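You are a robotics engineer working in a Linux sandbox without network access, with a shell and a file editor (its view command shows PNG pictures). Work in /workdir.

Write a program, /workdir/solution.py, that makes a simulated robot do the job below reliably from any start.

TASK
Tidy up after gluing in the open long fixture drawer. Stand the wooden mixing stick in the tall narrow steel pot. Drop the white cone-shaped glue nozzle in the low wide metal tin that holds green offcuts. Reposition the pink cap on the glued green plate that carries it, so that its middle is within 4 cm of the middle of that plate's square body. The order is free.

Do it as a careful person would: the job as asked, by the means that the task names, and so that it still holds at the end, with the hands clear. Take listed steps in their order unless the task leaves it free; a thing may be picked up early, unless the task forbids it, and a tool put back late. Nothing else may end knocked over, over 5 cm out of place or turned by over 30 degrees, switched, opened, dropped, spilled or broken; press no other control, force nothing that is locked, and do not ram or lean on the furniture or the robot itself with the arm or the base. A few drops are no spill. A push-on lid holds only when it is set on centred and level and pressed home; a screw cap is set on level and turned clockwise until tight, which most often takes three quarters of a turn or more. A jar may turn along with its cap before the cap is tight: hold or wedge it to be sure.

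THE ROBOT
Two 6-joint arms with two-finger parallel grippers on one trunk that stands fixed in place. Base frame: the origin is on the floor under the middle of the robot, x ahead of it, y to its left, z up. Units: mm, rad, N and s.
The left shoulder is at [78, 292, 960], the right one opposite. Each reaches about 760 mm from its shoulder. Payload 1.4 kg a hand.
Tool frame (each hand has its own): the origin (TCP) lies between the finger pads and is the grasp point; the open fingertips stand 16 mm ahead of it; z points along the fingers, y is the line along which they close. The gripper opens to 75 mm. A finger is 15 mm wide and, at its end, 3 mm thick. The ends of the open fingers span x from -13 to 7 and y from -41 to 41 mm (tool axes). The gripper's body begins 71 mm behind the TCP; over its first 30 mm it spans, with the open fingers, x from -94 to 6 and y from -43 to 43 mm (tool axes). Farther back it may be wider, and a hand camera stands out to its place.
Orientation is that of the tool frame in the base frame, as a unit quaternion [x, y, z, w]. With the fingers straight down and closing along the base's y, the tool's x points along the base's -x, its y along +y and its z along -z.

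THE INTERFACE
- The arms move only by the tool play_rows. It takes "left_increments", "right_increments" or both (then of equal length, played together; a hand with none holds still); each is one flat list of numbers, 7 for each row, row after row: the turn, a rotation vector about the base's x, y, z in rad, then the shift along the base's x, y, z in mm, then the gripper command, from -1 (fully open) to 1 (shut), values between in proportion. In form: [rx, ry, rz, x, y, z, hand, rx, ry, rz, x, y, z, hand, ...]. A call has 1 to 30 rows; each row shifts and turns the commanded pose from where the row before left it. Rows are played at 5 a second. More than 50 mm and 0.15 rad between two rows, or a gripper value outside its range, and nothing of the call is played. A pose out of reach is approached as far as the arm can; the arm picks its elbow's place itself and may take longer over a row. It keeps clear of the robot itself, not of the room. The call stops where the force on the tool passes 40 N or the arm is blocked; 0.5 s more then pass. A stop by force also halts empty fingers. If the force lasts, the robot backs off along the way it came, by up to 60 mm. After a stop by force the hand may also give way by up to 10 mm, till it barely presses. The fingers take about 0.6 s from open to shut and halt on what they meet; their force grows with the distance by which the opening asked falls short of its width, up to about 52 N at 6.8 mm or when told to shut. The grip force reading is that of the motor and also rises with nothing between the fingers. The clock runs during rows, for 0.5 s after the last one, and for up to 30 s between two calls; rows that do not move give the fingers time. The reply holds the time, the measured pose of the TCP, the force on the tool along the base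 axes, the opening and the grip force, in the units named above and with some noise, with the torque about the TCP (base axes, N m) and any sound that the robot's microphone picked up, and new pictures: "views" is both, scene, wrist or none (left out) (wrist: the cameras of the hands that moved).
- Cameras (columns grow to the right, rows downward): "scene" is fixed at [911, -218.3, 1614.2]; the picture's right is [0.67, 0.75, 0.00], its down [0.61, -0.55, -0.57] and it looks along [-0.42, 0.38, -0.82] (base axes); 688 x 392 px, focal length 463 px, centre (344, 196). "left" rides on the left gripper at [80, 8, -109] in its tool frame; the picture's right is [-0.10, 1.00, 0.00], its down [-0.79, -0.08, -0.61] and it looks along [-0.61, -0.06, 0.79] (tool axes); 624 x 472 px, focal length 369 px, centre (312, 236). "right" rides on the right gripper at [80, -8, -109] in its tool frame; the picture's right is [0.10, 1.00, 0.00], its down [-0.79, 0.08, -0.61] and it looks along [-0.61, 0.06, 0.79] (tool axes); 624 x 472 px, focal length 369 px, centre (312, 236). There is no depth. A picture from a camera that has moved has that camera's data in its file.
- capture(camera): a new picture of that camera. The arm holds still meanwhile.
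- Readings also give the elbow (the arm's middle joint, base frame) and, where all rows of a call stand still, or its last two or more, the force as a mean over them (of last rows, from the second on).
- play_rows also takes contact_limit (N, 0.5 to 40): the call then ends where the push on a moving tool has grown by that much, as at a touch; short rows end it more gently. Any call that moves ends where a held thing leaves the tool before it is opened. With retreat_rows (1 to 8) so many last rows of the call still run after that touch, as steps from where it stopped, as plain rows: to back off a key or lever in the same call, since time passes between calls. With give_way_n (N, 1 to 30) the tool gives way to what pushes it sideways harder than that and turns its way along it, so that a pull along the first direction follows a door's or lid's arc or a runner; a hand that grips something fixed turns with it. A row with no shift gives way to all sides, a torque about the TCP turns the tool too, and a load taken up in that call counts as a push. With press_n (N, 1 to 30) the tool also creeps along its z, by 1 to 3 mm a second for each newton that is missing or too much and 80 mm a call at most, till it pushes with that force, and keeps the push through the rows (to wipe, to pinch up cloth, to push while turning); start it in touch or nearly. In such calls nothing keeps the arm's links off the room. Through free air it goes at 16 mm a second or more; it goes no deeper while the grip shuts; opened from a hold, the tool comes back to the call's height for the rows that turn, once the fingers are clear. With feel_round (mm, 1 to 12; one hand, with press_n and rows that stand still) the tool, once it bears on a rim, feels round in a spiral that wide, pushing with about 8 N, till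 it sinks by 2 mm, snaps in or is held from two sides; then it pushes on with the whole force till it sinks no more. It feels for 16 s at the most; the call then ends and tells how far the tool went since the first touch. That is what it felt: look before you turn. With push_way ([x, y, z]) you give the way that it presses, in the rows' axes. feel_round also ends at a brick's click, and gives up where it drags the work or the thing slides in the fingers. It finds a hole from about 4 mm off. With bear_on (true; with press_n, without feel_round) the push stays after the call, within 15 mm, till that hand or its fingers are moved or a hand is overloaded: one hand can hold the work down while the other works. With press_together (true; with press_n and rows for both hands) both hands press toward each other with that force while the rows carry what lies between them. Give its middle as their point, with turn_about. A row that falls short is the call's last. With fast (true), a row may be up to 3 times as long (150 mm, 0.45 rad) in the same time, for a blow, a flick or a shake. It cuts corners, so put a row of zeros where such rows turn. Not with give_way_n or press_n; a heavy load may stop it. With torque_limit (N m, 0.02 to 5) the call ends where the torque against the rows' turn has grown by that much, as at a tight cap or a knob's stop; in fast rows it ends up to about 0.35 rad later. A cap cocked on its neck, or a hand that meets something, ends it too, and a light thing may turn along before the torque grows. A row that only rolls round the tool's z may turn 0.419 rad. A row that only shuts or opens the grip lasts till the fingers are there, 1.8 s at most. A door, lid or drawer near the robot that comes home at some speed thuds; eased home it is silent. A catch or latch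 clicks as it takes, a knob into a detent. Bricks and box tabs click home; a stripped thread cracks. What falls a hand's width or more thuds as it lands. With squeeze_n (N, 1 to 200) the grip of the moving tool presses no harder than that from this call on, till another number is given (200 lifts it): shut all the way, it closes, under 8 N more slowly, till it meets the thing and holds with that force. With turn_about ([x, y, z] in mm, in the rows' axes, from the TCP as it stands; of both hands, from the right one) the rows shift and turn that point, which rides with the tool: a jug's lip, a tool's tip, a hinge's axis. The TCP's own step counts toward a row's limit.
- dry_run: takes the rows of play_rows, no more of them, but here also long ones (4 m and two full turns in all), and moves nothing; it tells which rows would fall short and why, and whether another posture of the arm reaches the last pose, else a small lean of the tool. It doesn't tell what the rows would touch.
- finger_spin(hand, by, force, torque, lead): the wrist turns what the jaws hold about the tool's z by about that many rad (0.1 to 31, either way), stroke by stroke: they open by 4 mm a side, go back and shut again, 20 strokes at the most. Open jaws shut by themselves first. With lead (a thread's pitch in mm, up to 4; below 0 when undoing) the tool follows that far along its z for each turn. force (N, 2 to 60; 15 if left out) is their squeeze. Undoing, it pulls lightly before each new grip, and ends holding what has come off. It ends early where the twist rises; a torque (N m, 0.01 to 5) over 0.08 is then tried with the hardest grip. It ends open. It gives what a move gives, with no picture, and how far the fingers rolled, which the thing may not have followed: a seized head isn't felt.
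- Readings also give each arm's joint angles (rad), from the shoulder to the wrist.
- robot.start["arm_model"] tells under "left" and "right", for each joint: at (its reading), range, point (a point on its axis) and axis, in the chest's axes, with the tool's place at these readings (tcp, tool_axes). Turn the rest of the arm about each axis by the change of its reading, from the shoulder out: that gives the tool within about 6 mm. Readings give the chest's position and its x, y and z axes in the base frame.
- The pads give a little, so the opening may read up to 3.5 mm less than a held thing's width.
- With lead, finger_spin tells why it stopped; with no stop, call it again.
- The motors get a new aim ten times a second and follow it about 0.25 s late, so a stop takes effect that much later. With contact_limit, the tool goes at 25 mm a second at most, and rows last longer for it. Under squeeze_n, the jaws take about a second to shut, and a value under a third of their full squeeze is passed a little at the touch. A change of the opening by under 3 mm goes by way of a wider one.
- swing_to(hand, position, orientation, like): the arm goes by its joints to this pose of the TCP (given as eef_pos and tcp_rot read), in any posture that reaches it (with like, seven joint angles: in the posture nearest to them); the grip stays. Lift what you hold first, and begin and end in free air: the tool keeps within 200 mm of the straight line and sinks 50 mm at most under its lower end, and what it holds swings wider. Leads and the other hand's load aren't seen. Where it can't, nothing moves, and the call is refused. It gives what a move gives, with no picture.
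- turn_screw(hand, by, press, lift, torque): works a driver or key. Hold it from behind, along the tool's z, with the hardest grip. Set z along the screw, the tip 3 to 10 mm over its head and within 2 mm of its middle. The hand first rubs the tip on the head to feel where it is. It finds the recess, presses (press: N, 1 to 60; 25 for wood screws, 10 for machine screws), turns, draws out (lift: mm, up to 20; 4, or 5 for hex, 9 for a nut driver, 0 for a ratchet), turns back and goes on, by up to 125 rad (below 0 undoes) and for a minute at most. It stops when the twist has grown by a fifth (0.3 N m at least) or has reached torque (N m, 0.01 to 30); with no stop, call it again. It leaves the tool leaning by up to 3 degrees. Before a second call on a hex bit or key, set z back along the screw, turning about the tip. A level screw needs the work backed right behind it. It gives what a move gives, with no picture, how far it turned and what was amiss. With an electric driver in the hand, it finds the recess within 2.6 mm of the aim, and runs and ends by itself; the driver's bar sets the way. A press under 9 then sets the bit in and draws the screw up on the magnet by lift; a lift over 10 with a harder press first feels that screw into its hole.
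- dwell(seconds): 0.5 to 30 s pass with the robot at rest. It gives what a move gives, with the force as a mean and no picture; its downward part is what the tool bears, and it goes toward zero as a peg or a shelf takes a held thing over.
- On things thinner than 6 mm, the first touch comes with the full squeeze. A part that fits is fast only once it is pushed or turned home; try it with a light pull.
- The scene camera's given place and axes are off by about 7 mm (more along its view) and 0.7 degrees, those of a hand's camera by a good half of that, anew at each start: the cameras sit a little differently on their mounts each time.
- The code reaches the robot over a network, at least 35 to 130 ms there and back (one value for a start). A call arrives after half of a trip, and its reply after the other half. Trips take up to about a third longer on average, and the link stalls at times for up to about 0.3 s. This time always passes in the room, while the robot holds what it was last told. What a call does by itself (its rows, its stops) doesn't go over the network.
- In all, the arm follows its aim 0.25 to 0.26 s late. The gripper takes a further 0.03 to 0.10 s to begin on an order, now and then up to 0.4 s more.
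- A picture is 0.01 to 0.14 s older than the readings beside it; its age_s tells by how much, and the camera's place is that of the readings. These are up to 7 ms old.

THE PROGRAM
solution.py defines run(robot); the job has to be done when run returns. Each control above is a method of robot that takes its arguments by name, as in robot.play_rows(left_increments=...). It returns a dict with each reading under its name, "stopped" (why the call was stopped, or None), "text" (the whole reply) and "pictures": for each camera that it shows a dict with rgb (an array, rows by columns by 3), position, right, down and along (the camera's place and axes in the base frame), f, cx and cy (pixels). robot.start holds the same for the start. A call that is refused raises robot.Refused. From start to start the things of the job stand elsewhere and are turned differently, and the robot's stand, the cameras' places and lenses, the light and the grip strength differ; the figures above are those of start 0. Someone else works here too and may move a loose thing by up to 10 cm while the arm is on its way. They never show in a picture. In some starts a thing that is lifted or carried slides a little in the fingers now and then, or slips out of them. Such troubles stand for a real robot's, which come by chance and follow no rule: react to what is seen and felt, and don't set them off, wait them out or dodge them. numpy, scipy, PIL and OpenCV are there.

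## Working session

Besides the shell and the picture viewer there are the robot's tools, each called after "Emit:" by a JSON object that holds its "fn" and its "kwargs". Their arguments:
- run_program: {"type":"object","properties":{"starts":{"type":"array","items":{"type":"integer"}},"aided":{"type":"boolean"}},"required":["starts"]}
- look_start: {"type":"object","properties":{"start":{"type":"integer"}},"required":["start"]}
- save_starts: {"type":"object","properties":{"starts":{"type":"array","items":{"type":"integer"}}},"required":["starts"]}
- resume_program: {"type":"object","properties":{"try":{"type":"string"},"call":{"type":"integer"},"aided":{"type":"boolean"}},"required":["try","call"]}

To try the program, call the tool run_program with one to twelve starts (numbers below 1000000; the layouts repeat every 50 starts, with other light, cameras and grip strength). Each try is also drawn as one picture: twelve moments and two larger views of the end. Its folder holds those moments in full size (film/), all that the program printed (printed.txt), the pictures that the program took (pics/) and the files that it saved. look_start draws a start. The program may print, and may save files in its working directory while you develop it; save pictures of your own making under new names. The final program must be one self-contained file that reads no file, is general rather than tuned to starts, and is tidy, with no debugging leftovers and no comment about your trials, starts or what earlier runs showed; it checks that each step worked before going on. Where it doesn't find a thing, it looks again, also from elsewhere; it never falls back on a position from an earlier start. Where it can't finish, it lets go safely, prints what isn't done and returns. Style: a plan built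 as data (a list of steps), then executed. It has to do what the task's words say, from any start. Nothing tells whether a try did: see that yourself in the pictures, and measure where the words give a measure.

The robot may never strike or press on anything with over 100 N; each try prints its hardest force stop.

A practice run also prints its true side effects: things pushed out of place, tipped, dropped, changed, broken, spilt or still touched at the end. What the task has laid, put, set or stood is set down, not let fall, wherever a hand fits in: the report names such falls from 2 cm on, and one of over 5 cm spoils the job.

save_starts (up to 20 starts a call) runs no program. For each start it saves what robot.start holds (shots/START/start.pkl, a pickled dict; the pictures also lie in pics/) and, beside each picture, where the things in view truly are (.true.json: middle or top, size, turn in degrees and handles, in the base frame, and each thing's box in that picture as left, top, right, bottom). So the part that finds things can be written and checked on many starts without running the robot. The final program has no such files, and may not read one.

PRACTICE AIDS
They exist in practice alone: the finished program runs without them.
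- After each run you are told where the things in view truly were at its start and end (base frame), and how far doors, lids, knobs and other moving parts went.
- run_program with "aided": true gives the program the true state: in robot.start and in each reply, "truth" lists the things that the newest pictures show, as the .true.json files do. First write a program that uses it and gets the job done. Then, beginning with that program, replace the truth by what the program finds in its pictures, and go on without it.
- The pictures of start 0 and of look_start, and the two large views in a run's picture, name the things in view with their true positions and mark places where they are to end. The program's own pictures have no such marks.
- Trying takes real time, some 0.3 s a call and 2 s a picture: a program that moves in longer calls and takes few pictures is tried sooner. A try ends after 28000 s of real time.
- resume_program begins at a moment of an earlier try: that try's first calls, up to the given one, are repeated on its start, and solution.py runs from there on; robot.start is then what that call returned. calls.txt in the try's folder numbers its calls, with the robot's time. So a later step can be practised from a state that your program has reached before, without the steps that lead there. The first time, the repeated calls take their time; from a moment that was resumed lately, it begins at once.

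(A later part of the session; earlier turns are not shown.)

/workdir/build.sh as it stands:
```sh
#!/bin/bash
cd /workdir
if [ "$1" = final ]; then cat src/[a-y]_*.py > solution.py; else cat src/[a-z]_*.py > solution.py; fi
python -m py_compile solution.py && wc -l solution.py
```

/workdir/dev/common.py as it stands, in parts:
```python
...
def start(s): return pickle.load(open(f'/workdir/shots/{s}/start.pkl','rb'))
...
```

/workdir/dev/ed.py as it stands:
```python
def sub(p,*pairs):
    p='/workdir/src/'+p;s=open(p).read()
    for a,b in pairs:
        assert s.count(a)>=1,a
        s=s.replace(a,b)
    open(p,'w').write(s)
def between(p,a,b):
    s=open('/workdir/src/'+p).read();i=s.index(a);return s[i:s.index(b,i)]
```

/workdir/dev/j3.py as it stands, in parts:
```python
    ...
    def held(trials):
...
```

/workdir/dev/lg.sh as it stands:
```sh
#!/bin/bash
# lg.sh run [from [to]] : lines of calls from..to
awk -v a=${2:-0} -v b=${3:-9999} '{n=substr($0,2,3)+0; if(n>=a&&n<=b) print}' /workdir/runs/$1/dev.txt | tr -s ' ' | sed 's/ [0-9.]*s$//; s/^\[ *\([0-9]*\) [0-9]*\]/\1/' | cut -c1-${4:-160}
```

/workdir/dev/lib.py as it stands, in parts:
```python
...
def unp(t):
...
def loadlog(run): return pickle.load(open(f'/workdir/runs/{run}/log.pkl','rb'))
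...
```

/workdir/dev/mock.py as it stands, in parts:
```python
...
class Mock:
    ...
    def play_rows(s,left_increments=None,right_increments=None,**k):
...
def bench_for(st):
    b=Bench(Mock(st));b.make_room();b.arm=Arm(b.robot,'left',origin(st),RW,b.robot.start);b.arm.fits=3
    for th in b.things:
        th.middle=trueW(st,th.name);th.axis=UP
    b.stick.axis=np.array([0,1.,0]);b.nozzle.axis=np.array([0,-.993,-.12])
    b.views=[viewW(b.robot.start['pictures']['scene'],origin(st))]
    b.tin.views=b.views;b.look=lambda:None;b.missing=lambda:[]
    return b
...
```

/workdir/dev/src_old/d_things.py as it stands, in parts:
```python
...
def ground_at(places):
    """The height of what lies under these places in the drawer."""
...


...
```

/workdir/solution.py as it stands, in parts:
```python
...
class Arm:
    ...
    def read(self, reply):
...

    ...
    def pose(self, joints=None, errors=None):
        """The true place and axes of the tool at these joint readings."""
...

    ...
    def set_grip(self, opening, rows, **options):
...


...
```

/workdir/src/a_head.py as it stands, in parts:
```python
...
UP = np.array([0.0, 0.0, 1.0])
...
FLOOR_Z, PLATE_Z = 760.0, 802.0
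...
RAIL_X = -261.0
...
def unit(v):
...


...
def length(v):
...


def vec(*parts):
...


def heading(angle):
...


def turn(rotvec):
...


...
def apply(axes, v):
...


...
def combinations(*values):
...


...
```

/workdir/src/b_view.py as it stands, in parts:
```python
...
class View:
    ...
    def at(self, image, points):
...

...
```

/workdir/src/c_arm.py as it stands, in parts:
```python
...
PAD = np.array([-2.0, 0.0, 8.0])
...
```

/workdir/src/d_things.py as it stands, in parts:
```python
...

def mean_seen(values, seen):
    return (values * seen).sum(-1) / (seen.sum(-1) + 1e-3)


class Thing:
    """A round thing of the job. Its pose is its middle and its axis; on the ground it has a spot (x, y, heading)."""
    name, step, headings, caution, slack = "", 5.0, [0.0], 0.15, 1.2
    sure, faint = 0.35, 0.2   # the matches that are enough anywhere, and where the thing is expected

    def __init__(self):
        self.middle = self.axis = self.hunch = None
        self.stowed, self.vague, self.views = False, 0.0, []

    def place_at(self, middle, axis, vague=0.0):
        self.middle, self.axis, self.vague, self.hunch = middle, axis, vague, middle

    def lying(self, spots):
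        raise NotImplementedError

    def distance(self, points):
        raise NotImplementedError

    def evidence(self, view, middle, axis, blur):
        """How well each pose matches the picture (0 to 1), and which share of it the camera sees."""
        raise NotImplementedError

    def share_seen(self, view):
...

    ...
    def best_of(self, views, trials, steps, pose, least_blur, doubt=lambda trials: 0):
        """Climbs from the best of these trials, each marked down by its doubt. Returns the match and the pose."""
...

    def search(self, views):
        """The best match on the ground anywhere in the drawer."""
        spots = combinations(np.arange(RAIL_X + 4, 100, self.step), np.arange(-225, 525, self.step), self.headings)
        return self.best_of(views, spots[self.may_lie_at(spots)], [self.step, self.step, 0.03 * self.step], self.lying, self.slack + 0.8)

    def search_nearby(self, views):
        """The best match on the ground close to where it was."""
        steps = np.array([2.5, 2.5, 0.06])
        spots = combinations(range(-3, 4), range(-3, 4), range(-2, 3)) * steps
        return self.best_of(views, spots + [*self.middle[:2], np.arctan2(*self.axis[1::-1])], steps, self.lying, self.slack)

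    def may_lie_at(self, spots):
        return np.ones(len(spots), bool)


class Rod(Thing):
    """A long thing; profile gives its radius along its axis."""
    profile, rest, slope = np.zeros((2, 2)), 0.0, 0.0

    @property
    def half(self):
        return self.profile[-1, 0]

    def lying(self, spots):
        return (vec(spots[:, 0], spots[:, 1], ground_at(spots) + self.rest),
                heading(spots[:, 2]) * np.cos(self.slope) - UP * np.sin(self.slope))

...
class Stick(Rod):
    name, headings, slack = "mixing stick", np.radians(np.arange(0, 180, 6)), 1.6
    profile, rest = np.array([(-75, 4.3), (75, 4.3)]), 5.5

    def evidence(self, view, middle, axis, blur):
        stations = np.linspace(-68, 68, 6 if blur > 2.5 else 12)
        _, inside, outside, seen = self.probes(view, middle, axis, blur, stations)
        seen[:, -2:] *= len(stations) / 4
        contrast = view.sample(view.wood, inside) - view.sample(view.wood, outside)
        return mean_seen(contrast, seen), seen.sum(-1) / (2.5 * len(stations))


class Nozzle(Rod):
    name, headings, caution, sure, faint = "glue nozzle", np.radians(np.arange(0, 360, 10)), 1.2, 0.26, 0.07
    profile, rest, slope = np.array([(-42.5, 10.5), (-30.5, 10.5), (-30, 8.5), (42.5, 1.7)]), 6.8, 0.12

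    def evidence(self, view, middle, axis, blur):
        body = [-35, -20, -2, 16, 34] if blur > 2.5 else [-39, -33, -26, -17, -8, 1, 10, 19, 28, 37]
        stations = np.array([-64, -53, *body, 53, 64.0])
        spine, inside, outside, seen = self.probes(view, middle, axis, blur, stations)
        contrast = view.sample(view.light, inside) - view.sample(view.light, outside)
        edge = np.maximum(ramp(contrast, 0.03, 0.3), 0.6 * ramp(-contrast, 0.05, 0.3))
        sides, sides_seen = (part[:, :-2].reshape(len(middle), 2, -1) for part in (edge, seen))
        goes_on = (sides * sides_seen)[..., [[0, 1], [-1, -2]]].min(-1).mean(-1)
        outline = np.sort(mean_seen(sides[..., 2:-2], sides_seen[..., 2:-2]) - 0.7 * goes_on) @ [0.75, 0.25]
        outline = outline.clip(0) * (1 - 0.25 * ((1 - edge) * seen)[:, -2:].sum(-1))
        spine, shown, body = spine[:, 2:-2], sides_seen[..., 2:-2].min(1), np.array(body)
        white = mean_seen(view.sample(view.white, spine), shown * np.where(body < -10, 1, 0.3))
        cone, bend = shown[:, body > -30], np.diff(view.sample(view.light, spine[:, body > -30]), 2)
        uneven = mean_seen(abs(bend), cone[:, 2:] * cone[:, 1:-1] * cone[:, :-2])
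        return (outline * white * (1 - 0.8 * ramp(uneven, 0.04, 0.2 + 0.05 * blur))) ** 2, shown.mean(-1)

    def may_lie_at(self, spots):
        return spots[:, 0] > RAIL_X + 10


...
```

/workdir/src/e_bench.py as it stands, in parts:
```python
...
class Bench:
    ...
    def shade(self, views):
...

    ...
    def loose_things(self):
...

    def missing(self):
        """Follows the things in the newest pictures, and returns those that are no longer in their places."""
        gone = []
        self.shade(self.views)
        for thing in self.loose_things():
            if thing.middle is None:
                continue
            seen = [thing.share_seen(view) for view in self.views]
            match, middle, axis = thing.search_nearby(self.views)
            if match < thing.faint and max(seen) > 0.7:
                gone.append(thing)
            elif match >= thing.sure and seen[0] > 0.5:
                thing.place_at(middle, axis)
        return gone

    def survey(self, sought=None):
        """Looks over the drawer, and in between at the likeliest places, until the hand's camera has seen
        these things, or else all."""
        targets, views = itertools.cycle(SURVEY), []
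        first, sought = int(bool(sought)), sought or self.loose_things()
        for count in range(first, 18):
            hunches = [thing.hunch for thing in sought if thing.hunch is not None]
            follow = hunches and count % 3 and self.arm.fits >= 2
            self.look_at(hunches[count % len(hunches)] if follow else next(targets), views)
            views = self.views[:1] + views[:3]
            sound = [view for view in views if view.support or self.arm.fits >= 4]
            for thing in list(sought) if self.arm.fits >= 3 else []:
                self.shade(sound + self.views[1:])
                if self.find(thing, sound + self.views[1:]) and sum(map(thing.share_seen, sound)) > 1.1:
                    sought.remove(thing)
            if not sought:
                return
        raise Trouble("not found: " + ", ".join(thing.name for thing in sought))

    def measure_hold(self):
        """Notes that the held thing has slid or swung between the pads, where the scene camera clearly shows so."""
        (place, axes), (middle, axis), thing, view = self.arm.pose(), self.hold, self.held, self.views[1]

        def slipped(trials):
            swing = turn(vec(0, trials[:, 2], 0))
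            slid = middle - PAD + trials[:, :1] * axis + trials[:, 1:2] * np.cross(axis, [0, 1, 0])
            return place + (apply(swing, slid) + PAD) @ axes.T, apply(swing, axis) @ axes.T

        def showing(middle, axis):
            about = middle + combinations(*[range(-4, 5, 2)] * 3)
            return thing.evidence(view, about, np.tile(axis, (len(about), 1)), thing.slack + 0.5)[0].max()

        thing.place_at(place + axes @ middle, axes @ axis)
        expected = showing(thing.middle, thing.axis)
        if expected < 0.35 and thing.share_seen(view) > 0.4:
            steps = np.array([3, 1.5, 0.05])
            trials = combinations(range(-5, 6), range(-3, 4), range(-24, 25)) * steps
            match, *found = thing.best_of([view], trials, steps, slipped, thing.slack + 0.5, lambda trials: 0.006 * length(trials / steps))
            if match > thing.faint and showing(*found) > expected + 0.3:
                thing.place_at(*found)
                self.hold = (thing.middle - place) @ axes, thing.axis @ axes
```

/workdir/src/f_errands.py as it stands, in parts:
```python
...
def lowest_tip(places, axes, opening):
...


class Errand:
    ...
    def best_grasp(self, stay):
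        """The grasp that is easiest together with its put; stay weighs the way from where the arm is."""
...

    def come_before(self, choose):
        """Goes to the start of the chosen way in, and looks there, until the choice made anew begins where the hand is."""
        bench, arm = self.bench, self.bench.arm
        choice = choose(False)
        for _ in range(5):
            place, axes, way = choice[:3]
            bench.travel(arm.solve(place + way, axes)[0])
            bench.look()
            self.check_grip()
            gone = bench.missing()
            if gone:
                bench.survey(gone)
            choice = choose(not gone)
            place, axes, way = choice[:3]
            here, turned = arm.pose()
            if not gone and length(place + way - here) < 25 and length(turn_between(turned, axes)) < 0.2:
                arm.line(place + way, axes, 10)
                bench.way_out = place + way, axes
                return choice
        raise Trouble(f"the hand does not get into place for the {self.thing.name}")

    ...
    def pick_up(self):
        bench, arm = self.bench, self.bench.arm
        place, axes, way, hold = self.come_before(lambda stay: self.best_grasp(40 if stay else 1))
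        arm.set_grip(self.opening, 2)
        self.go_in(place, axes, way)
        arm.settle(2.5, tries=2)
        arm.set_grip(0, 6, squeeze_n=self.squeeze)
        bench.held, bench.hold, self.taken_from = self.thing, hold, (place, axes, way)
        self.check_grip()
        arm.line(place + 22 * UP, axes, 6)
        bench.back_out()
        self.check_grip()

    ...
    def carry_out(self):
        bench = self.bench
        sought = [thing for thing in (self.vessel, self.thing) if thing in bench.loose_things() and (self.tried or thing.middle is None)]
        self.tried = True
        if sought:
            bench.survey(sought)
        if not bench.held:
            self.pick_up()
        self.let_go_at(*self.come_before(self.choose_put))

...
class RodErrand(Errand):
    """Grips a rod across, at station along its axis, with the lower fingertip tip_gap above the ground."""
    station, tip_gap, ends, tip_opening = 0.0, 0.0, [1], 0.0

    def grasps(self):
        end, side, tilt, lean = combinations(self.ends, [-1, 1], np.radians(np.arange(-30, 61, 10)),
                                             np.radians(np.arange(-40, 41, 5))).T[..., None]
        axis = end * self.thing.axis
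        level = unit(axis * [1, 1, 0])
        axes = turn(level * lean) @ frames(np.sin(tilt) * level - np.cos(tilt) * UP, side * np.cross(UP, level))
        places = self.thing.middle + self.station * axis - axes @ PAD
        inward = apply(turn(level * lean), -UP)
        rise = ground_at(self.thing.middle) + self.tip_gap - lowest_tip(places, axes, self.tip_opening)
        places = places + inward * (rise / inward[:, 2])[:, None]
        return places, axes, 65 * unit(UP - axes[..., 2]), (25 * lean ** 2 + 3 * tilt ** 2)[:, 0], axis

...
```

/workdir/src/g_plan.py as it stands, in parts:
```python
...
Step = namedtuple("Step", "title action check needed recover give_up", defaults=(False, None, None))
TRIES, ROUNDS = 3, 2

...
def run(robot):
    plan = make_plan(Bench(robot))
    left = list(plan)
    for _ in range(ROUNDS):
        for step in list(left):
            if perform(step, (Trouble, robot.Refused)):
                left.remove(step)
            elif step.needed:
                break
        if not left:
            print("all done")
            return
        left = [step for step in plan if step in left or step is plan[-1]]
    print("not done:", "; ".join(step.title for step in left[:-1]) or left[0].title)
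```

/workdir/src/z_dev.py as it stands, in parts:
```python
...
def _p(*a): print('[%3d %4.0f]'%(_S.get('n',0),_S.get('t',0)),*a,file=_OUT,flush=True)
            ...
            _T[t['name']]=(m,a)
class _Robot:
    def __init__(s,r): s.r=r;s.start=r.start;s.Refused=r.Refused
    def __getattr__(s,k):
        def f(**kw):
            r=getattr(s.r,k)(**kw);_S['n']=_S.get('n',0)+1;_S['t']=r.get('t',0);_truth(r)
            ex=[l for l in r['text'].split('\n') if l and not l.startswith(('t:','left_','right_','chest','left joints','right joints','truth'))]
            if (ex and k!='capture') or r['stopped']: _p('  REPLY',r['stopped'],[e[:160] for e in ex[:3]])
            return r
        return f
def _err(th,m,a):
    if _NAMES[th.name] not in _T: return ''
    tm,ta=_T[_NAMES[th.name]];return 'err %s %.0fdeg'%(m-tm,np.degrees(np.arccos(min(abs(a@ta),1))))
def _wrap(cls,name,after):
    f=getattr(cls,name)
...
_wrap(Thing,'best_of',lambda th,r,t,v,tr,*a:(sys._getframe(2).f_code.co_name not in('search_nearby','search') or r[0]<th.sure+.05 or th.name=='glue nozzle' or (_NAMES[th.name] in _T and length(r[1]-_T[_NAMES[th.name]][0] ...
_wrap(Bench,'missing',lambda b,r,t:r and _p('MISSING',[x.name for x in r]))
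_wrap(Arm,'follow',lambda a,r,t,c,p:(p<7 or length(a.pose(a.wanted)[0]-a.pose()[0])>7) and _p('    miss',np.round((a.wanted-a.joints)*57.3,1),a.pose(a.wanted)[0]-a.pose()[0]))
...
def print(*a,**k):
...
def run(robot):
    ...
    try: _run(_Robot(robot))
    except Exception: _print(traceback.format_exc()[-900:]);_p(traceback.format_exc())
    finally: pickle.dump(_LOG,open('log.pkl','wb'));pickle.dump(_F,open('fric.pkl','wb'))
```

```bash
cd /workdir/dev; export OMP_NUM_THREADS=1 OPENBLAS_NUM_THREADS=1; python - <<'E'
from ed import *
sub('d_things.py',
('''    """A round thing of the job. Its pose is its middle and its axis; on the ground it has a spot (x, y, heading)."""
    name, step, headings, caution, slack = "", 5.0, [0.0], 0.15, 1.2
''','''    """A round thing of the job. Its pose is its middle and its axis; at rest it has a spot (x, y, heading, slope)."""
    name, step, headings, slopes, caution, slack = "", 5.0, [0.0], [0.0], 0.15, 1.2
'''),
(between('d_things.py','    def search(self, views):','class Rod(Thing)'),'''    def search(self, views):
        """The best match at rest anywhere in the drawer."""
        spots = combinations(np.arange(RAIL_X + 4, 100, self.step), np.arange(-225, 525, self.step), self.headings, self.slopes)
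        steps = self.step * np.array([1, 1, 0.03, 0.02 * any(self.slopes)])
        return self.best_of(views, self.likely(views, spots), steps, self.lying, self.slack + 0.8, self.doubt)

    def search_nearby(self, views):
        """The best match at rest close to where it was."""
        steps = np.array([2.5, 2.5, 0.06, 0.04 * any(self.slopes)])
        spot = [*self.middle[:2], np.arctan2(*self.axis[1::-1]), -np.arcsin(self.axis[2]) * any(self.slopes)]
        spots = spot + combinations(range(-3, 4), range(-3, 4), range(-2, 3), [0]) * steps
        return self.best_of(views, spots, steps, self.lying, self.slack, self.doubt)

    def likely(self, views, spots):
        return spots

    @staticmethod
    def doubt(spots):
        return 0.1 * (abs(spots[:, 3]) > LEANING)


'''),
('''    profile, rest, slope = np.zeros((2, 2)), 0.0, 0.0
''','''    profile = np.zeros((2, 2))
'''),
('''    def lying(self, spots):
        return (vec(spots[:, 0], spots[:, 1], ground_at(spots) + self.rest),
                heading(spots[:, 2]) * np.cos(self.slope) - UP * np.sin(self.slope))

''',''),
('''    profile, rest = np.array([(-75, 4.3), (75, 4.3)]), 5.5
''','''    profile, slopes = np.array([(-75, 4.3), (75, 4.3)]), np.radians(np.arange(-54, 55, 9))

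    def lying(self, spots):
        """It lies flat, or leans on something with its lower end on the ground."""
        slope = spots[:, 3:] * (abs(spots[:, 3:]) > LEANING)
        axis = heading(spots[:, 2]) * np.cos(slope) - UP * np.sin(slope)
        ground = ground_at(spots[:, :2] + self.half * np.sign(slope) * axis[:, :2])
        return np.c_[spots[:, :2], ground + 5.5 + self.half * abs(axis[:, 2])], axis

    def likely(self, views, spots):
        fields = [cv2.dilate(view.wood * view.clear, np.ones((9, 9), np.uint8)) for view in views]
        for stations, keep in (([0], 600000), ([-50, -25, 25, 50], 30000)):
            middle, axis = self.lying(spots)
            wood = sum(view.at(field, middle + station * axis) for view, field in zip(views, fields) for station in stations)
            spots = spots[np.argsort(self.doubt(spots) - wood)[:keep]]
        return spots
'''),
('''    profile, rest, slope = np.array([(-42.5, 10.5), (-30.5, 10.5), (-30, 8.5), (42.5, 1.7)]), 6.8, 0.12
''','''    profile = np.array([(-42.5, 10.5), (-30.5, 10.5), (-30, 8.5), (42.5, 1.7)])

    def lying(self, spots):
        return np.c_[spots[:, :2], ground_at(spots) + 6.8], unit(heading(spots[:, 2]) - 0.12 * UP)
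'''),
('''    def may_lie_at(self, spots):
        return spots[:, 0] > RAIL_X + 10
''','''    def likely(self, views, spots):
        return spots[spots[:, 0] > RAIL_X + 10]
'''),
('''    def may_lie_at(self, spots):
        return spots[:, 0] < -100 - self.radius
''','''    def likely(self, views, spots):
        return spots[spots[:, 0] < -100 - self.radius]
'''),
('''def mean_seen(values, seen):''','''LEANING = 0.1   # from this slope on, a thing counts as leaning


def mean_seen(values, seen):'''))
sub('e_bench.py',
(between('e_bench.py','    def missing(self):','    def survey('),'''    def missing(self, target=None):
        """Follows the things in the newest pictures, and returns those that are no longer in their places.
        The target counts as missing unless the pictures show it there."""
        gone = []
        self.shade(self.views)
        for thing in self.loose_things():
            if thing.middle is None:
                continue
            seen = [thing.share_seen(view) for view in self.views]
            match, middle, axis = thing.search_nearby(self.views)
            if match >= thing.sure and seen[0] > 0.5:
                thing.place_at(middle, axis)
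            elif thing is target and (match < thing.faint or length(middle - thing.middle) > 10):
                gone.append(thing)
            elif match < thing.faint and max(seen) > 0.7:
                gone.append(thing)
        return gone

'''),
("        if expected < 0.35 and thing.share_seen(view) > 0.4:","        if isinstance(thing, Rod) and expected < 0.35 and thing.share_seen(view) > 0.4:"),
('"""Notes that the held thing has slid','"""Notes that a held rod has slid'))
sub('f_errands.py',
('''    def come_before(self, choose):
        """Goes to the start of the chosen way in, and looks there, until the choice made anew begins where the hand is."""''',
'''    def come_before(self, choose, target):
        """Goes to the start of the chosen way in, and looks there, until the target is known to be in its place
        and the choice made anew begins where the hand is."""'''),
('''            gone = bench.missing()
            if gone:
                bench.survey(gone)
''','''            gone = bench.missing(target)
            if gone:
                target = None
                bench.survey(gone)
'''),
("self.best_grasp(40 if stay else 1))","self.best_grasp(40 if stay else 1), self.thing)"),
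("self.come_before(self.choose_put))","self.come_before(self.choose_put, self.vessel))"),
('''        places = self.thing.middle + self.station * axis - axes @ PAD
        inward = apply(turn(level * lean), -UP)
        rise = ground_at(self.thing.middle) + self.tip_gap - lowest_tip(places, axes, self.tip_opening)
''','''        gripped = self.thing.middle + self.station * axis
        places, inward = gripped - axes @ PAD, apply(turn(level * lean), -UP)
        ground = np.where(gripped[:, 2] > PLATE_Z, np.maximum(ground_at(gripped), ground_at(self.thing.middle)), FLOOR_Z)
        rise = (ground + self.tip_gap - lowest_tip(places, axes, self.tip_opening)).clip(0)
'''),
("with the lower fingertip tip_gap above the ground","with the lower fingertip at least tip_gap above the ground"))
sub('g_plan.py',("TRIES, ROUNDS = 3, 2","TRIES, ROUNDS = 4, 2"),("(Trouble, robot.Refused)","(Trouble, robot.Refused, ValueError)"))
E
grep -n "sought.remove\|gone" ../src/*.py | head -20
cat > j10.py <<'E'
from lib import *
import os,time
for d in sorted(glob.glob('/workdir/runs/020*')):
    run=os.path.basename(d);L=loadlog(run);o=''
    for ks in ([(0,1)],[(0,0),(1,0),(2,0),(2,1)]):
        V=[unp(L[i]['views'][k]) for i,k in ks];th=Stick();t=time.process_time();m,mid,a=th.search(V);tm=L[2]['truth']['mixing stick'][0]
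        o+='%.2f e%.0f s%.0f %.1fs | '%(m,length(mid-tm),np.degrees(np.arcsin(a[2])),time.process_time()-t)
    print(run,o)
E
python j10.py; sed -i 's/b.missing=lambda:\[\]/b.missing=lambda *a:[]/' mock.py; python mock.py 1 3 8 23 27 5 0 6 2 28
```

```text
../src/e_bench.py:173:        gone = []
../src/e_bench.py:183:                gone.append(thing)
../src/e_bench.py:185:                gone.append(thing)
../src/e_bench.py:186:        return gone
../src/e_bench.py:202:                    sought.remove(thing)
../src/f_errands.py:84:            gone = bench.missing(target)
../src/f_errands.py:85:            if gone:
../src/f_errands.py:87:                bench.survey(gone)
../src/f_errands.py:88:            choice = choose(not gone)
../src/f_errands.py:91:            if not gone and length(place + way - here) < 25 and length(turn_between(turned, axes)) < 0.2:
020_start16 0.63 e2 s0 3.9s | 0.84 e1 s0 7.1s | 
020_start17 0.63 e4 s0 3.6s | 0.83 e2 s0 7.0s | 
020_start19 0.53 e2 s0 3.7s | 0.81 e2 s0 7.0s | 
020_start20 0.59 e3 s0 3.2s | 0.79 e1 s0 6.6s | 
020_start22 0.68 e1 s0 4.0s | 0.64 e35 s47 7.4s | 
020_start23 0.45 e3 s0 3.8s | 0.80 e3 s0 7.4s | 
020_start25 0.44 e52 s0 4.2s | 0.82 e1 s0 7.5s | 
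020_start26 0.47 e2 s0 4.1s | 0.76 e1 s0 7.5s | 
020_start27 0.44 e59 s0 4.1s | 0.78 e2 s0 7.1s | 
020_start28 0.64 e3 s0 4.0s | 0.84 e1 s0 7.1s | 
1 | zle 15/49 16/53 | cap 12/33 13/27 | ick 6/32 31/23
3 | zle 16/51 17/65 | cap 12/46 13/33 | ick 6/33 21/63
8 | zle 16/51 17/46 | cap 12/53 13/33 | ick 6/37 32/54
23 | zle 16/51 17/55 | cap 12/46 13/33 | ick 6/37 12/54
27 | zle 16/48 15/57 | cap 12/53 13/33 | ick 6/37 32/45
5 | zle 16/50 14/79 | cap 13/67 14/36 | ick 8/37 32/45
0 | zle 16/57 13/59 | cap 14/66 14/44 | ick 8/41 32/67
6 | zle 16/74 14/54 | cap 15/58 16/55 | ick 10/42 31/70
2 | zle 16/78 13/66 | cap 16/65 17/52 | ick 10/45 31/70
28 | zle 16/100 13/90 | cap 16/77 17/55 | ick 10/45 31/69
```

```bash
cd /workdir/dev; export OMP_NUM_THREADS=1 OPENBLAS_NUM_THREADS=1; python - <<'E'
from ed import *
sub('d_things.py',
('''at rest it has a spot (x, y, heading, slope)."""
    name, step, headings, slopes, caution, slack = "", 5.0, [0.0], [0.0], 0.15, 1.2
''','''at rest it has a spot (x, y, heading)."""
    name, step, headings, caution, slack = "", 5.0, [0.0], 0.15, 1.2
'''),
(between('d_things.py','    def search(self, views):','class Rod(Thing)'),'''    def search(self, views):
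        """The best match at rest anywhere in the drawer."""
        return self.search_over(views, self.headings)

    def search_over(self, views, *angles):
        spots = self.likely(views, combinations(np.arange(RAIL_X + 4, 100, self.step), np.arange(-225, 525, self.step), *angles))
        return self.best_of(views, spots, self.step * np.r_[1, 1, [0.03] * len(angles)], self.lying, self.slack + 0.8)

    def search_nearby(self, views):
        """The best match at rest close to where it was."""
        spot = self.spot()
        steps = np.r_[2.5, 2.5, [0.06] * len(spot[2:])]
        spots = spot + steps * combinations(range(-3, 4), range(-3, 4), *[range(-2, 3)] * len(spot[2:]))
        return self.best_of(views, spots, steps, self.lying, self.slack)

    def spot(self):
        return np.r_[self.middle[:2], np.arctan2(*self.axis[1::-1])]

    def likely(self, views, spots):
        return spots


'''),
(between('d_things.py','    profile, slopes = np.array([(-75','    def evidence(self, view, middle, axis, blur):\n        stations = np.linspace(-68'),'''    profile, slopes = np.array([(-75, 4.3), (75, 4.3)]), np.radians(np.r_[-56:-7:8, 8:57:8])

    def lying(self, spots):
        """It lies flat, or, where the spots also give a slope, leans on something with its lower end on the ground."""
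        slope = spots[:, 3:].sum(1, keepdims=True)
        axis = heading(spots[:, 2]) * np.cos(slope) - UP * np.sin(slope)
        ground = ground_at(spots[:, :2] + self.half * np.sign(slope) * axis[:, :2])
        return np.c_[spots[:, :2], ground + 5.5 + self.half * abs(axis[:, 2])], axis

    def spot(self):
        return np.r_[super().spot(), -np.arcsin(self.axis[2])] if self.axis[2] else super().spot()

    def search(self, views):
        flat = super().search(views)
        if flat[0] < 0.65 and len(views) > 1:
            leaning = self.search_over(views, self.headings, self.slopes)
            if leaning[0] > flat[0] + 0.1:
                return leaning
        return flat

    def likely(self, views, spots):
        fields = [cv2.dilate(view.wood * view.clear, np.ones((9, 9), np.uint8)) for view in views]
        for stations, keep in (([0], 600000), ([-50, -25, 25, 50], 60000)):
            middle, axis = self.lying(spots)
            wood = sum(view.at(field, middle + station * axis) for view, field in zip(views, fields) for station in stations)
            spots = spots[np.argsort(-wood)[:keep]]
        return spots

'''),
('''LEANING = 0.1   # from this slope on, a thing counts as leaning


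''',''))
E
python j10.py
```

```text
020_start16 0.63 e3 s0 1.1s | 0.84 e1 s0 3.1s | 
020_start17 0.63 e4 s0 1.0s | 0.83 e2 s0 2.8s | 
020_start19 0.53 e2 s0 0.8s | 0.81 e2 s0 2.2s | 
020_start20 0.59 e3 s0 0.8s | 0.79 e1 s0 2.5s | 
020_start22 0.68 e1 s0 0.9s | 0.74 e35 s47 11.8s | 
020_start23 0.45 e3 s0 0.9s | 0.80 e3 s0 2.7s | 
020_start25 0.44 e52 s0 0.8s | 0.82 e2 s0 2.6s | 
020_start26 0.47 e2 s0 0.8s | 0.76 e1 s0 2.5s | 
020_start27 0.44 e59 s0 0.8s | 0.78 e2 s0 2.5s | 
020_start28 0.64 e3 s0 0.9s | 0.84 e1 s0 2.3s | 
```

```bash
cd /workdir/dev; export OMP_NUM_THREADS=1 OPENBLAS_NUM_THREADS=1; python - <<'E'
from lib import *
L=loadlog('020_start22');V=[unp(L[i]['views'][k]) for i,k in [(0,0),(1,0),(2,0),(2,1)]];th=Stick();tm=L[2]['truth']['mixing stick'][0]
f=Thing.search(th,V);l=th.search(V);print(f,l,tm)
for v in V: print([np.round(th.evidence(v,m[None],a[None],2.4),2).ravel() for m,a in ((tm,np.array([0,1.,0])),f[1:],l[1:])])
E
../dev/lg.sh 020_start22 0 16 120
```

```text
(np.float64(0.5179849013426383), array([ -71.25, -109.9 ,  807.5 ]), array([-0.02,  1.  ,  0.  ])) (np.float64(0.7393365477998141), array([ -73.19, -137.63,  820.06]), array([-0.19,  0.66,  0.73])) [ -77.49 -104.94  808.  ]
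[array([-0.36,  0.84], dtype=float32), array([0.98, 0.83], dtype=float32), array([1.  , 0.77], dtype=float32)]
[array([0.78, 0.57], dtype=float32), array([0.08, 0.51], dtype=float32), array([0.  , 0.11], dtype=float32)]
[array([0.07, 0.07], dtype=float32), array([0.84, 0.15], dtype=float32), array([0., 0.], dtype=float32)]
[array([0.76, 1.  ], dtype=float32), array([0.06, 1.  ], dtype=float32), array([0.02, 0.39], dtype=float32)]
1 search glue nozzle 1 0.19 err [ 2.5 -2.9 -0.2] 0deg
3 look 0 sup 101 fits 1 [-106 -139 959]
5 look 1 sup 221 fits 2 [-208 45 980]
7 look 2 sup 65 fits 3 [-39 20 893]
7 search mixing stick 4 0.52 err [ 6. -4.5 -0.5] 1deg
7 search glue nozzle 4 0.12 err [209.9 210.7 -0.2] 20deg
9 look 3 sup 69 fits 4 [-137 38 850]
9 search glue nozzle 5 0.20 err [-0. -8.8 -0.2] 3deg
11 look 4 sup 46 fits 5 [-201 -157 924]
11 search glue nozzle 5 0.26 err [ 0.1 -8.8 -0.2] 4deg
13 look 5 sup 101 fits 6 [-194 -189 908]
13 grasp [-204.9 -8.2 780. ] z [-0.01, 0.17, -0.98] y [-1.0, -0.07, -0.0] hold [34.7 -0. 7.3] gap 16 room 89
15 look 6 sup 19 fits 7 [-203 -16 843]
15 search_nearby mixing stick 2 0.10 err [ 3.8 1.8 -0.5] 4deg
15 search_nearby glue nozzle 2 0.33 err [ 1.2 1.9 -0.2] 1deg
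15 grasp [-202.1 2.7 780. ] z [-0.0, 0.17, -0.98] y [-1.0, -0.02, -0.0] hold [34.7 0. 7.3] gap 16 room 81
```

```bash
cd /workdir/dev; export OMP_NUM_THREADS=1 OPENBLAS_NUM_THREADS=1; python - <<'E'
from ed import *
sub('d_things.py',
("        if flat[0] < 0.65 and len(views) > 1:","        if self.handled and flat[0] < 0.65:"),
("        self.stowed, self.vague, self.views = False, 0.0, []","        self.handled = self.stowed = False\n        self.vague, self.views = 0.0, []"))
sub('f_errands.py',
("        arm.set_grip(self.opening, 2)\n","        arm.set_grip(self.opening, 2)\n        self.thing.handled = True\n"))
sub('z_dev.py',("        def f(**kw):\n            r=getattr(s.r,k)(**kw);","""        def f(**kw):
            b=_S['b'];rows=np.reshape(kw.get('left_increments',[]),(-1,7))
            if b and b.held and b.held.name in _DROP and abs(rows[:,:6]).sum()>1:
                _S.setdefault('left',int(_RNG(s).integers(*_DROP[b.held.name])));_S['left']-=len(rows)
                if _S['left']<0:
                    n=len(rows)+_S.pop('left');del _DROP[b.held.name]
                    if n: s.r.play_rows(left_increments=rows[:n].ravel().tolist())
                    s.r.play_rows(left_increments=[0,0,0,0,0,0,max(-1,1-2*(b.arm.opening+12)/75)]*4);_p('FORCED DROP at',b.arm.pose()[0])
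                    r=s.r.play_rows(left_increments=[0,0,0,0,0,0,1]*5);r['stopped']='forced drop';_S['n']+=2+bool(n);return r
            r=getattr(s.r,k)(**kw);"""),
("class _Robot:","_DROP={}\ndef _RNG(s): return np.random.default_rng(int(s.start['pictures']['scene']['rgb'].sum())+_S['n'])\nclass _Robot:"))
E
cd ..; ./build.sh; python - <<'E'
s=open('/workdir/solution.py').read()
open('/workdir/solution.py','w').write(s.replace("_DROP={}","_DROP={'glue nozzle':(6,30),'pink cap':(6,22),'mixing stick':(8,34)}"))
E
```

```text
1490 solution.py
```

Emit:
{"fn": "run_program", "kwargs": {"starts": [29,30,31,32,33,34], "aided": true}}

```text
start 29: the program ran to its end; ended at 125 s after 24 calls; force stops 0; side effects: none; picture: runs/021_start29/film.png
truly, at the start (base frame, mm): mixing stick middle [552.0, -50.0, 808.0], turned -45.0 degrees; stick pot middle [460.0, -25.0, 797.0], turned 30.0 degrees; glue nozzle middle [516.0, 89.0, 767.0], turned -45.0 degrees; scrap tin middle [649.0, 238.0, 785.0], turned -59.0 degrees; pink cap middle [688.0, 61.0, 815.0], turned -45.0 degrees; glued right-hand green plate middle [654.0, -58.0, 805.0], turned -45.0 degrees; sprue offcut middle [631.0, 237.0, 779.0], turned -59.0 degrees
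truly, at the end (base frame, mm): mixing stick middle [552.0, -50.0, 808.0], turned -45.0 degrees; stick pot middle [460.0, -25.0, 797.0], turned 30.0 degrees; glue nozzle middle [516.0, 89.0, 767.0], turned -45.0 degrees; scrap tin middle [649.0, 238.0, 785.0], turned -59.0 degrees; pink cap middle [688.0, 61.0, 815.0], turned -45.0 degrees; glued right-hand green plate middle [654.0, -58.0, 805.0], turned -45.0 degrees; sprue offcut middle [631.0, 237.0, 779.0], turned -59.0 degrees; sprue offcut middle [658.0, 222.0, 779.0], turned -59.0 degrees; long fixture drawer middle [697.0, 173.0, 752.0], slid to 420.0 (shut 0.0, open 420.0); sprue offcut middle [658.0, 253.0, 779.0], turned -59.0 degrees; glued left-hand green plate middle [948.0, 236.0, 805.0], turned -45.0 degrees; rubber stamp middle [230.0, -675.0, 799.0], turned -40.0 degrees
truly, parts that move: long fixture drawer slides from 0 (shut) to 420 (open) mm: 420 at the start, 420 to 420 on the way, 420 at the end
^^^^^^^^^^^^^^^^^
  File "solution.py", line 1398, in perform
    attempt(step.action)
    ~~~~~~~^^^^^^^^^^^^^
  File "solution.py", line 1391, in attempt
    return part() if part else None
           ~~~~^^
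  File "solution.py", line 1243, in carry_out
    self.pick_up()
    ~~~~~~~~~~~~^^
  File "solution.py", line 1205, in pick_up
    place, axes, way, hold = self.come_before(lambda stay: self.best_grasp(40 if stay else 1), self.thing)
                             ~~~~~~~~~~~~~~~~^^^^^^^^^^^^^^^^^^^^^^^^^^^^^^^^^^^^^^^^^^^^^^^^^^^^^^^^^^^^^
  File "solution.py", line 1181, in come_before
    gone = bench.missing(target)
  File "solution.py", line 1464, in g
    t=time.process_time();r=f(s,*a,**k);after(s,r,time.process_time()-t,*a);return r
                                        ~~~~~^^^^^^^^^^^^^^^^^^^^^^^^^^^^^^
TypeError: <lambda>() takes 3 positional arguments but 4 were given

start 30: the program ran to its end; ended at 89 s after 16 calls; force stops 0; side effects: none; picture: runs/021_start30/film.png
truly, at the start (base frame, mm): mixing stick middle [552.0, 20.0, 808.0], turned -45.0 degrees; stick pot middle [420.0, 65.0, 797.0], turned -142.0 degrees; glue nozzle middle [516.0, 160.0, 767.0], turned -45.0 degrees; scrap tin middle [607.0, 274.0, 785.0], turned 118.0 degrees; pink cap middle [688.0, 132.0, 815.0], turned -45.0 degrees; glued right-hand green plate middle [654.0, 13.0, 805.0], turned -45.0 degrees; short fixture drawer middle [556.0, -498.0, 750.0], slid to 0.0 (shut 0.0, open 420.0); sprue offcut middle [597.0, 259.0, 779.0], turned 118.0 degrees; sprue offcut middle [598.0, 290.0, 779.0], turned 118.0 degrees; ink pad middle [297.0, -700.0, 768.0], turned -45.0 degrees; sprue offcut middle [625.0, 274.0, 779.0], turned 118.0 degrees; glued left-hand green plate middle [665.0, -571.0, 805.0], turned -45.0 degrees
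truly, at the end (base frame, mm): mixing stick middle [552.0, 20.0, 808.0], turned -45.0 degrees; glue nozzle middle [516.0, 160.0, 767.0], turned -45.0 degrees; scrap tin middle [607.0, 274.0, 785.0], turned 119.0 degrees; pink cap middle [688.0, 132.0, 815.0], turned -45.0 degrees; glued right-hand green plate middle [654.0, 13.0, 805.0], turned -45.0 degrees; sprue offcut middle [597.0, 259.0, 779.0], turned 118.0 degrees; sprue offcut middle [598.0, 290.0, 779.0], turned 118.0 degrees; sprue offcut middle [625.0, 274.0, 779.0], turned 118.0 degrees; long fixture drawer middle [697.0, 244.0, 752.0], slid to 420.0 (shut 0.0, open 420.0); short fixture drawer middle [556.0, -498.0, 750.0], slid to 0.0 (shut 0.0, open 420.0); glued left-hand green plate middle [948.0, 307.0, 805.0], turned -45.0 degrees; ink pad middle [297.0, -700.0, 768.0], turned -45.0 degrees; glued left-hand green plate middle [665.0, -571.0, 805.0], turned -45.0 degrees
truly, parts that move: short fixture drawer slides from 0 (shut) to 420 (open) mm: 0 at the start, 0 to 0 on the way, 0 at the end; long fixture drawer slides from 0 (shut) to 420 (open) mm: 420 at the start, 420 to 420 on the way, 420 at the end
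^^^^^^^^^^^^^^^^^
  File "solution.py", line 1398, in perform
    attempt(step.action)
    ~~~~~~~^^^^^^^^^^^^^
  File "solution.py", line 1391, in attempt
    return part() if part else None
           ~~~~^^
  File "solution.py", line 1243, in carry_out
    self.pick_up()
    ~~~~~~~~~~~~^^
  File "solution.py", line 1205, in pick_up
    place, axes, way, hold = self.come_before(lambda stay: self.best_grasp(40 if stay else 1), self.thing)
                             ~~~~~~~~~~~~~~~~^^^^^^^^^^^^^^^^^^^^^^^^^^^^^^^^^^^^^^^^^^^^^^^^^^^^^^^^^^^^^
  File "solution.py", line 1181, in come_before
    gone = bench.missing(target)
  File "solution.py", line 1464, in g
    t=time.process_time();r=f(s,*a,**k);after(s,r,time.process_time()-t,*a);return r
                                        ~~~~~^^^^^^^^^^^^^^^^^^^^^^^^^^^^^^
TypeError: <lambda>() takes 3 positional arguments but 4 were given

start 31: the program ran to its end; ended at 91 s after 17 calls; force stops 0; side effects: none; picture: runs/021_start31/film.png
truly, at the start (base frame, mm): mixing stick middle [482.0, 20.0, 808.0], turned -45.0 degrees; stick pot middle [355.0, 62.0, 797.0], turned -108.0 degrees; glue nozzle middle [445.0, 160.0, 767.0], turned -45.0 degrees; scrap tin middle [525.0, 257.0, 785.0], turned 104.0 degrees; pink cap middle [618.0, 132.0, 815.0], turned -45.0 degrees; glued right-hand green plate middle [583.0, 13.0, 805.0], turned -45.0 degrees; short fixture drawer middle [485.0, -498.0, 750.0], slid to 0.0 (shut 0.0, open 420.0); glued left-hand green plate middle [594.0, -571.0, 805.0], turned -45.0 degrees; sprue offcut middle [513.0, 244.0, 779.0], turned 104.0 degrees; sprue offcut middle [521.0, 274.0, 779.0], turned 104.0 degrees; sprue offcut middle [543.0, 252.0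, 779.0], turned 104.0 degrees; long fixture drawer middle [627.0, 244.0, 752.0], slid to 420.0 (shut 0.0, open 420.0)
truly, at the end (base frame, mm): mixing stick middle [482.0, 20.0, 808.0], turned -45.0 degrees; stick pot middle [355.0, 62.0, 797.0], turned -108.0 degrees; glue nozzle middle [445.0, 160.0, 767.0], turned -45.0 degrees; scrap tin middle [525.0, 257.0, 785.0], turned 104.0 degrees; pink cap middle [618.0, 132.0, 815.0], turned -45.0 degrees; glued right-hand green plate middle [583.0, 13.0, 805.0], turned -45.0 degrees; sprue offcut middle [513.0, 244.0, 779.0], turned 104.0 degrees; sprue offcut middle [543.0, 252.0, 779.0], turned 104.0 degrees; sprue offcut middle [521.0, 274.0, 779.0], turned 104.0 degrees; long fixture drawer middle [627.0, 244.0, 752.0], slid to 420.0 (shut 0.0, open 420.0); short fixture drawer middle [485.0, -498.0, 750.0], slid to 0.0 (shut 0.0, open 420.0); glued left-hand green plate middle [594.0, -571.0, 805.0], turned -45.0 degrees; glued left-hand green plate middle [878.0, 307.0, 805.0], turned -45.0 degrees
truly, parts that move: short fixture drawer slides from 0 (shut) to 420 (open) mm: 0 at the start, 0 to 0 on the way, 0 at the end; long fixture drawer slides from 0 (shut) to 420 (open) mm: 420 at the start, 420 to 420 on the way, 420 at the end
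^^^^^^^^^^^^^^^^^
  File "solution.py", line 1398, in perform
    attempt(step.action)
    ~~~~~~~^^^^^^^^^^^^^
  File "solution.py", line 1391, in attempt
    return part() if part else None
           ~~~~^^
  File "solution.py", line 1243, in carry_out
    self.pick_up()
    ~~~~~~~~~~~~^^
  File "solution.py", line 1205, in pick_up
    place, axes, way, hold = self.come_before(lambda stay: self.best_grasp(40 if stay else 1), self.thing)
                             ~~~~~~~~~~~~~~~~^^^^^^^^^^^^^^^^^^^^^^^^^^^^^^^^^^^^^^^^^^^^^^^^^^^^^^^^^^^^^
  File "solution.py", line 1181, in come_before
    gone = bench.missing(target)
  File "solution.py", line 1464, in g
    t=time.process_time();r=f(s,*a,**k);after(s,r,time.process_time()-t,*a);return r
                                        ~~~~~^^^^^^^^^^^^^^^^^^^^^^^^^^^^^^
TypeError: <lambda>() takes 3 positional arguments but 4 were given

start 32: the program ran to its end; ended at 83 s after 16 calls; force stops 0; side effects: none; picture: runs/021_start32/film.png
truly, at the start (base frame, mm): mixing stick middle [552.0, -50.0, 808.0], turned -45.0 degrees; stick pot middle [440.0, -10.0, 797.0], turned -104.0 degrees; glue nozzle middle [516.0, 89.0, 767.0], turned -45.0 degrees; scrap tin middle [608.0, 156.0, 785.0], turned 120.0 degrees; pink cap middle [688.0, 61.0, 815.0], turned -45.0 degrees; glued right-hand green plate middle [654.0, -58.0, 805.0], turned -45.0 degrees; sprue offcut middle [599.0, 172.0, 779.0], turned 120.0 degrees; sprue offcut middle [600.0, 141.0, 779.0], turned 120.0 degrees; sprue offcut middle [627.0, 157.0, 779.0], turned 120.0 degrees
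truly, at the end (base frame, mm): mixing stick middle [552.0, -50.0, 808.0], turned -45.0 degrees; stick pot middle [440.0, -10.0, 797.0], turned -104.0 degrees; glue nozzle middle [516.0, 89.0, 767.0], turned -45.0 degrees; scrap tin middle [608.0, 156.0, 785.0], turned 120.0 degrees; pink cap middle [688.0, 61.0, 815.0], turned -45.0 degrees; glued right-hand green plate middle [654.0, -58.0, 805.0], turned -45.0 degrees; sprue offcut middle [600.0, 141.0, 779.0], turned 120.0 degrees; sprue offcut middle [599.0, 172.0, 779.0], turned 120.0 degrees; sprue offcut middle [627.0, 157.0, 779.0], turned 120.0 degrees; long fixture drawer middle [697.0, 173.0, 752.0], slid to 420.0 (shut 0.0, open 420.0); glued left-hand green plate middle [948.0, 236.0, 805.0], turned -45.0 degrees; rubber stamp middle [230.0, -675.0, 799.0], turned -40.0 degrees
truly, parts that move: long fixture drawer slides from 0 (shut) to 420 (open) mm: 420 at the start, 420 to 420 on the way, 420 at the end
^^^^^^^^^^^^^^^^^
  File "solution.py", line 1398, in perform
    attempt(step.action)
    ~~~~~~~^^^^^^^^^^^^^
  File "solution.py", line 1391, in attempt
    return part() if part else None
           ~~~~^^
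  File "solution.py", line 1243, in carry_out
    self.pick_up()
    ~~~~~~~~~~~~^^
  File "solution.py", line 1205, in pick_up
    place, axes, way, hold = self.come_before(lambda stay: self.best_grasp(40 if stay else 1), self.thing)
                             ~~~~~~~~~~~~~~~~^^^^^^^^^^^^^^^^^^^^^^^^^^^^^^^^^^^^^^^^^^^^^^^^^^^^^^^^^^^^^
  File "solution.py", line 1181, in come_before
    gone = bench.missing(target)
  File "solution.py", line 1464, in g
    t=time.process_time();r=f(s,*a,**k);after(s,r,time.process_time()-t,*a);return r
                                        ~~~~~^^^^^^^^^^^^^^^^^^^^^^^^^^^^^^
TypeError: <lambda>() takes 3 positional arguments but 4 were given

start 33: the program ran to its end; ended at 86 s after 20 calls; force stops 0; side effects: none; picture: runs/021_start33/film.png
truly, at the start (base frame, mm): mixing stick middle [517.0, -15.0, 808.0], turned -45.0 degrees; stick pot middle [387.0, 65.0, 797.0], turned 162.0 degrees; glue nozzle middle [480.0, 125.0, 767.0], turned -45.0 degrees; scrap tin middle [582.0, 235.0, 785.0], turned 71.0 degrees; pink cap middle [653.0, 97.0, 815.0], turned -45.0 degrees; glued right-hand green plate middle [619.0, -23.0, 805.0], turned -45.0 degrees; sprue offcut middle [564.0, 232.0, 779.0], turned 71.0 degrees; sprue offcut middle [588.0, 252.0, 779.0], turned 71.0 degrees; sprue offcut middle [594.0, 222.0, 779.0], turned 71.0 degrees
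truly, at the end (base frame, mm): mixing stick middle [517.0, -15.0, 808.0], turned -45.0 degrees; stick pot middle [387.0, 65.0, 797.0], turned 162.0 degrees; glue nozzle middle [480.0, 125.0, 767.0], turned -45.0 degrees; scrap tin middle [582.0, 235.0, 785.0], turned 71.0 degrees; pink cap middle [653.0, 97.0, 815.0], turned -45.0 degrees; glued right-hand green plate middle [619.0, -23.0, 805.0], turned -45.0 degrees; sprue offcut middle [564.0, 232.0, 779.0], turned 71.0 degrees; sprue offcut middle [594.0, 222.0, 779.0], turned 71.0 degrees; sprue offcut middle [588.0, 252.0, 779.0], turned 71.0 degrees; long fixture drawer middle [662.0, 209.0, 752.0], slid to 420.0 (shut 0.0, open 420.0); rubber stamp middle [194.0, -640.0, 799.0], turned -40.0 degrees; glued left-hand green plate middle [913.0, 272.0, 805.0], turned -45.0 degrees; short fixture drawer middle [520.0, -533.0, 750.0], slid to 0.0 (shut 0.0, open 420.0)
truly, parts that move: short fixture drawer slides from 0 (shut) to 420 (open) mm: 0 at the start, 0 to 0 on the way, 0 at the end; long fixture drawer slides from 0 (shut) to 420 (open) mm: 420 at the start, 420 to 420 on the way, 420 at the end
^^^^^^^^^^^^^^^^^
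  File "solution.py", line 1398, in perform
    attempt(step.action)
    ~~~~~~~^^^^^^^^^^^^^
  File "solution.py", line 1391, in attempt
    return part() if part else None
           ~~~~^^
  File "solution.py", line 1243, in carry_out
    self.pick_up()
    ~~~~~~~~~~~~^^
  File "solution.py", line 1205, in pick_up
    place, axes, way, hold = self.come_before(lambda stay: self.best_grasp(40 if stay else 1), self.thing)
                             ~~~~~~~~~~~~~~~~^^^^^^^^^^^^^^^^^^^^^^^^^^^^^^^^^^^^^^^^^^^^^^^^^^^^^^^^^^^^^
  File "solution.py", line 1181, in come_before
    gone = bench.missing(target)
  File "solution.py", line 1464, in g
    t=time.process_time();r=f(s,*a,**k);after(s,r,time.process_time()-t,*a);return r
                                        ~~~~~^^^^^^^^^^^^^^^^^^^^^^^^^^^^^^
TypeError: <lambda>() takes 3 positional arguments but 4 were given

start 34: the program ran to its end; ended at 97 s after 19 calls; force stops 0; side effects: none; picture: runs/021_start34/film.png
truly, at the start (base frame, mm): mixing stick middle [552.0, -50.0, 808.0], turned -45.0 degrees; stick pot middle [420.0, -3.0, 797.0], turned -170.0 degrees; glue nozzle middle [516.0, 89.0, 767.0], turned -45.0 degrees; scrap tin middle [607.0, 161.0, 785.0], turned 159.0 degrees; pink cap middle [688.0, 61.0, 815.0], turned -45.0 degrees; glued right-hand green plate middle [654.0, -58.0, 805.0], turned -45.0 degrees; sprue offcut middle [590.0, 168.0, 779.0], turned 159.0 degrees; sprue offcut middle [610.0, 143.0, 779.0], turned 159.0 degrees; sprue offcut middle [620.0, 173.0, 779.0], turned 159.0 degrees
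truly, at the end (base frame, mm): mixing stick middle [552.0, -50.0, 808.0], turned -45.0 degrees; stick pot middle [420.0, -3.0, 797.0], turned -170.0 degrees; glue nozzle middle [516.0, 89.0, 767.0], turned -45.0 degrees; scrap tin middle [607.0, 161.0, 785.0], turned 159.0 degrees; pink cap middle [688.0, 61.0, 815.0], turned -45.0 degrees; glued right-hand green plate middle [654.0, -58.0, 805.0], turned -45.0 degrees; sprue offcut middle [590.0, 168.0, 779.0], turned 159.0 degrees; sprue offcut middle [610.0, 143.0, 779.0], turned 159.0 degrees; sprue offcut middle [620.0, 173.0, 779.0], turned 159.0 degrees; long fixture drawer middle [697.0, 173.0, 752.0], slid to 420.0 (shut 0.0, open 420.0); glued left-hand green plate middle [948.0, 236.0, 805.0], turned -45.0 degrees
truly, parts that move: long fixture drawer slides from 0 (shut) to 420 (open) mm: 420 at the start, 420 to 420 on the way, 420 at the end
^^^^^^^^^^^^^^^^^
  File "solution.py", line 1398, in perform
    attempt(step.action)
    ~~~~~~~^^^^^^^^^^^^^
  File "solution.py", line 1391, in attempt
    return part() if part else None
           ~~~~^^
  File "solution.py", line 1243, in carry_out
    self.pick_up()
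    ~~~~~~~~~~~~^^
  File "solution.py", line 1205, in pick_up
    place, axes, way, hold = self.come_before(lambda stay: self.best_grasp(40 if stay else 1), self.thing)
                             ~~~~~~~~~~~~~~~~^^^^^^^^^^^^^^^^^^^^^^^^^^^^^^^^^^^^^^^^^^^^^^^^^^^^^^^^^^^^^
  File "solution.py", line 1181, in come_before
    gone = bench.missing(target)
  File "solution.py", line 1464, in g
    t=time.process_time();r=f(s,*a,**k);after(s,r,time.process_time()-t,*a);return r
                                        ~~~~~^^^^^^^^^^^^^^^^^^^^^^^^^^^^^^
TypeError: <lambda>() takes 3 positional arguments but 4 were given
```

```bash
cd /workdir; sed -i "s/_wrap(Bench,'missing',lambda b,r,t:/_wrap(Bench,'missing',lambda b,r,t,*a:/; s/format_exc()\[-900:\]/format_exc()[-300:]/" src/z_dev.py; cat > dev/drop.sh <<'E'
#!/bin/bash
cd /workdir; ./build.sh; python - "$1" <<'P'
import sys
s=open('/workdir/solution.py').read()
open('/workdir/solution.py','w').write(s.replace("_DROP={}","_DROP="+sys.argv[1]))
P
E
chmod +x dev/drop.sh; dev/drop.sh "{'glue nozzle':(6,30),'pink cap':(6,22),'mixing stick':(8,34)}"
```

```text
1490 solution.py
```

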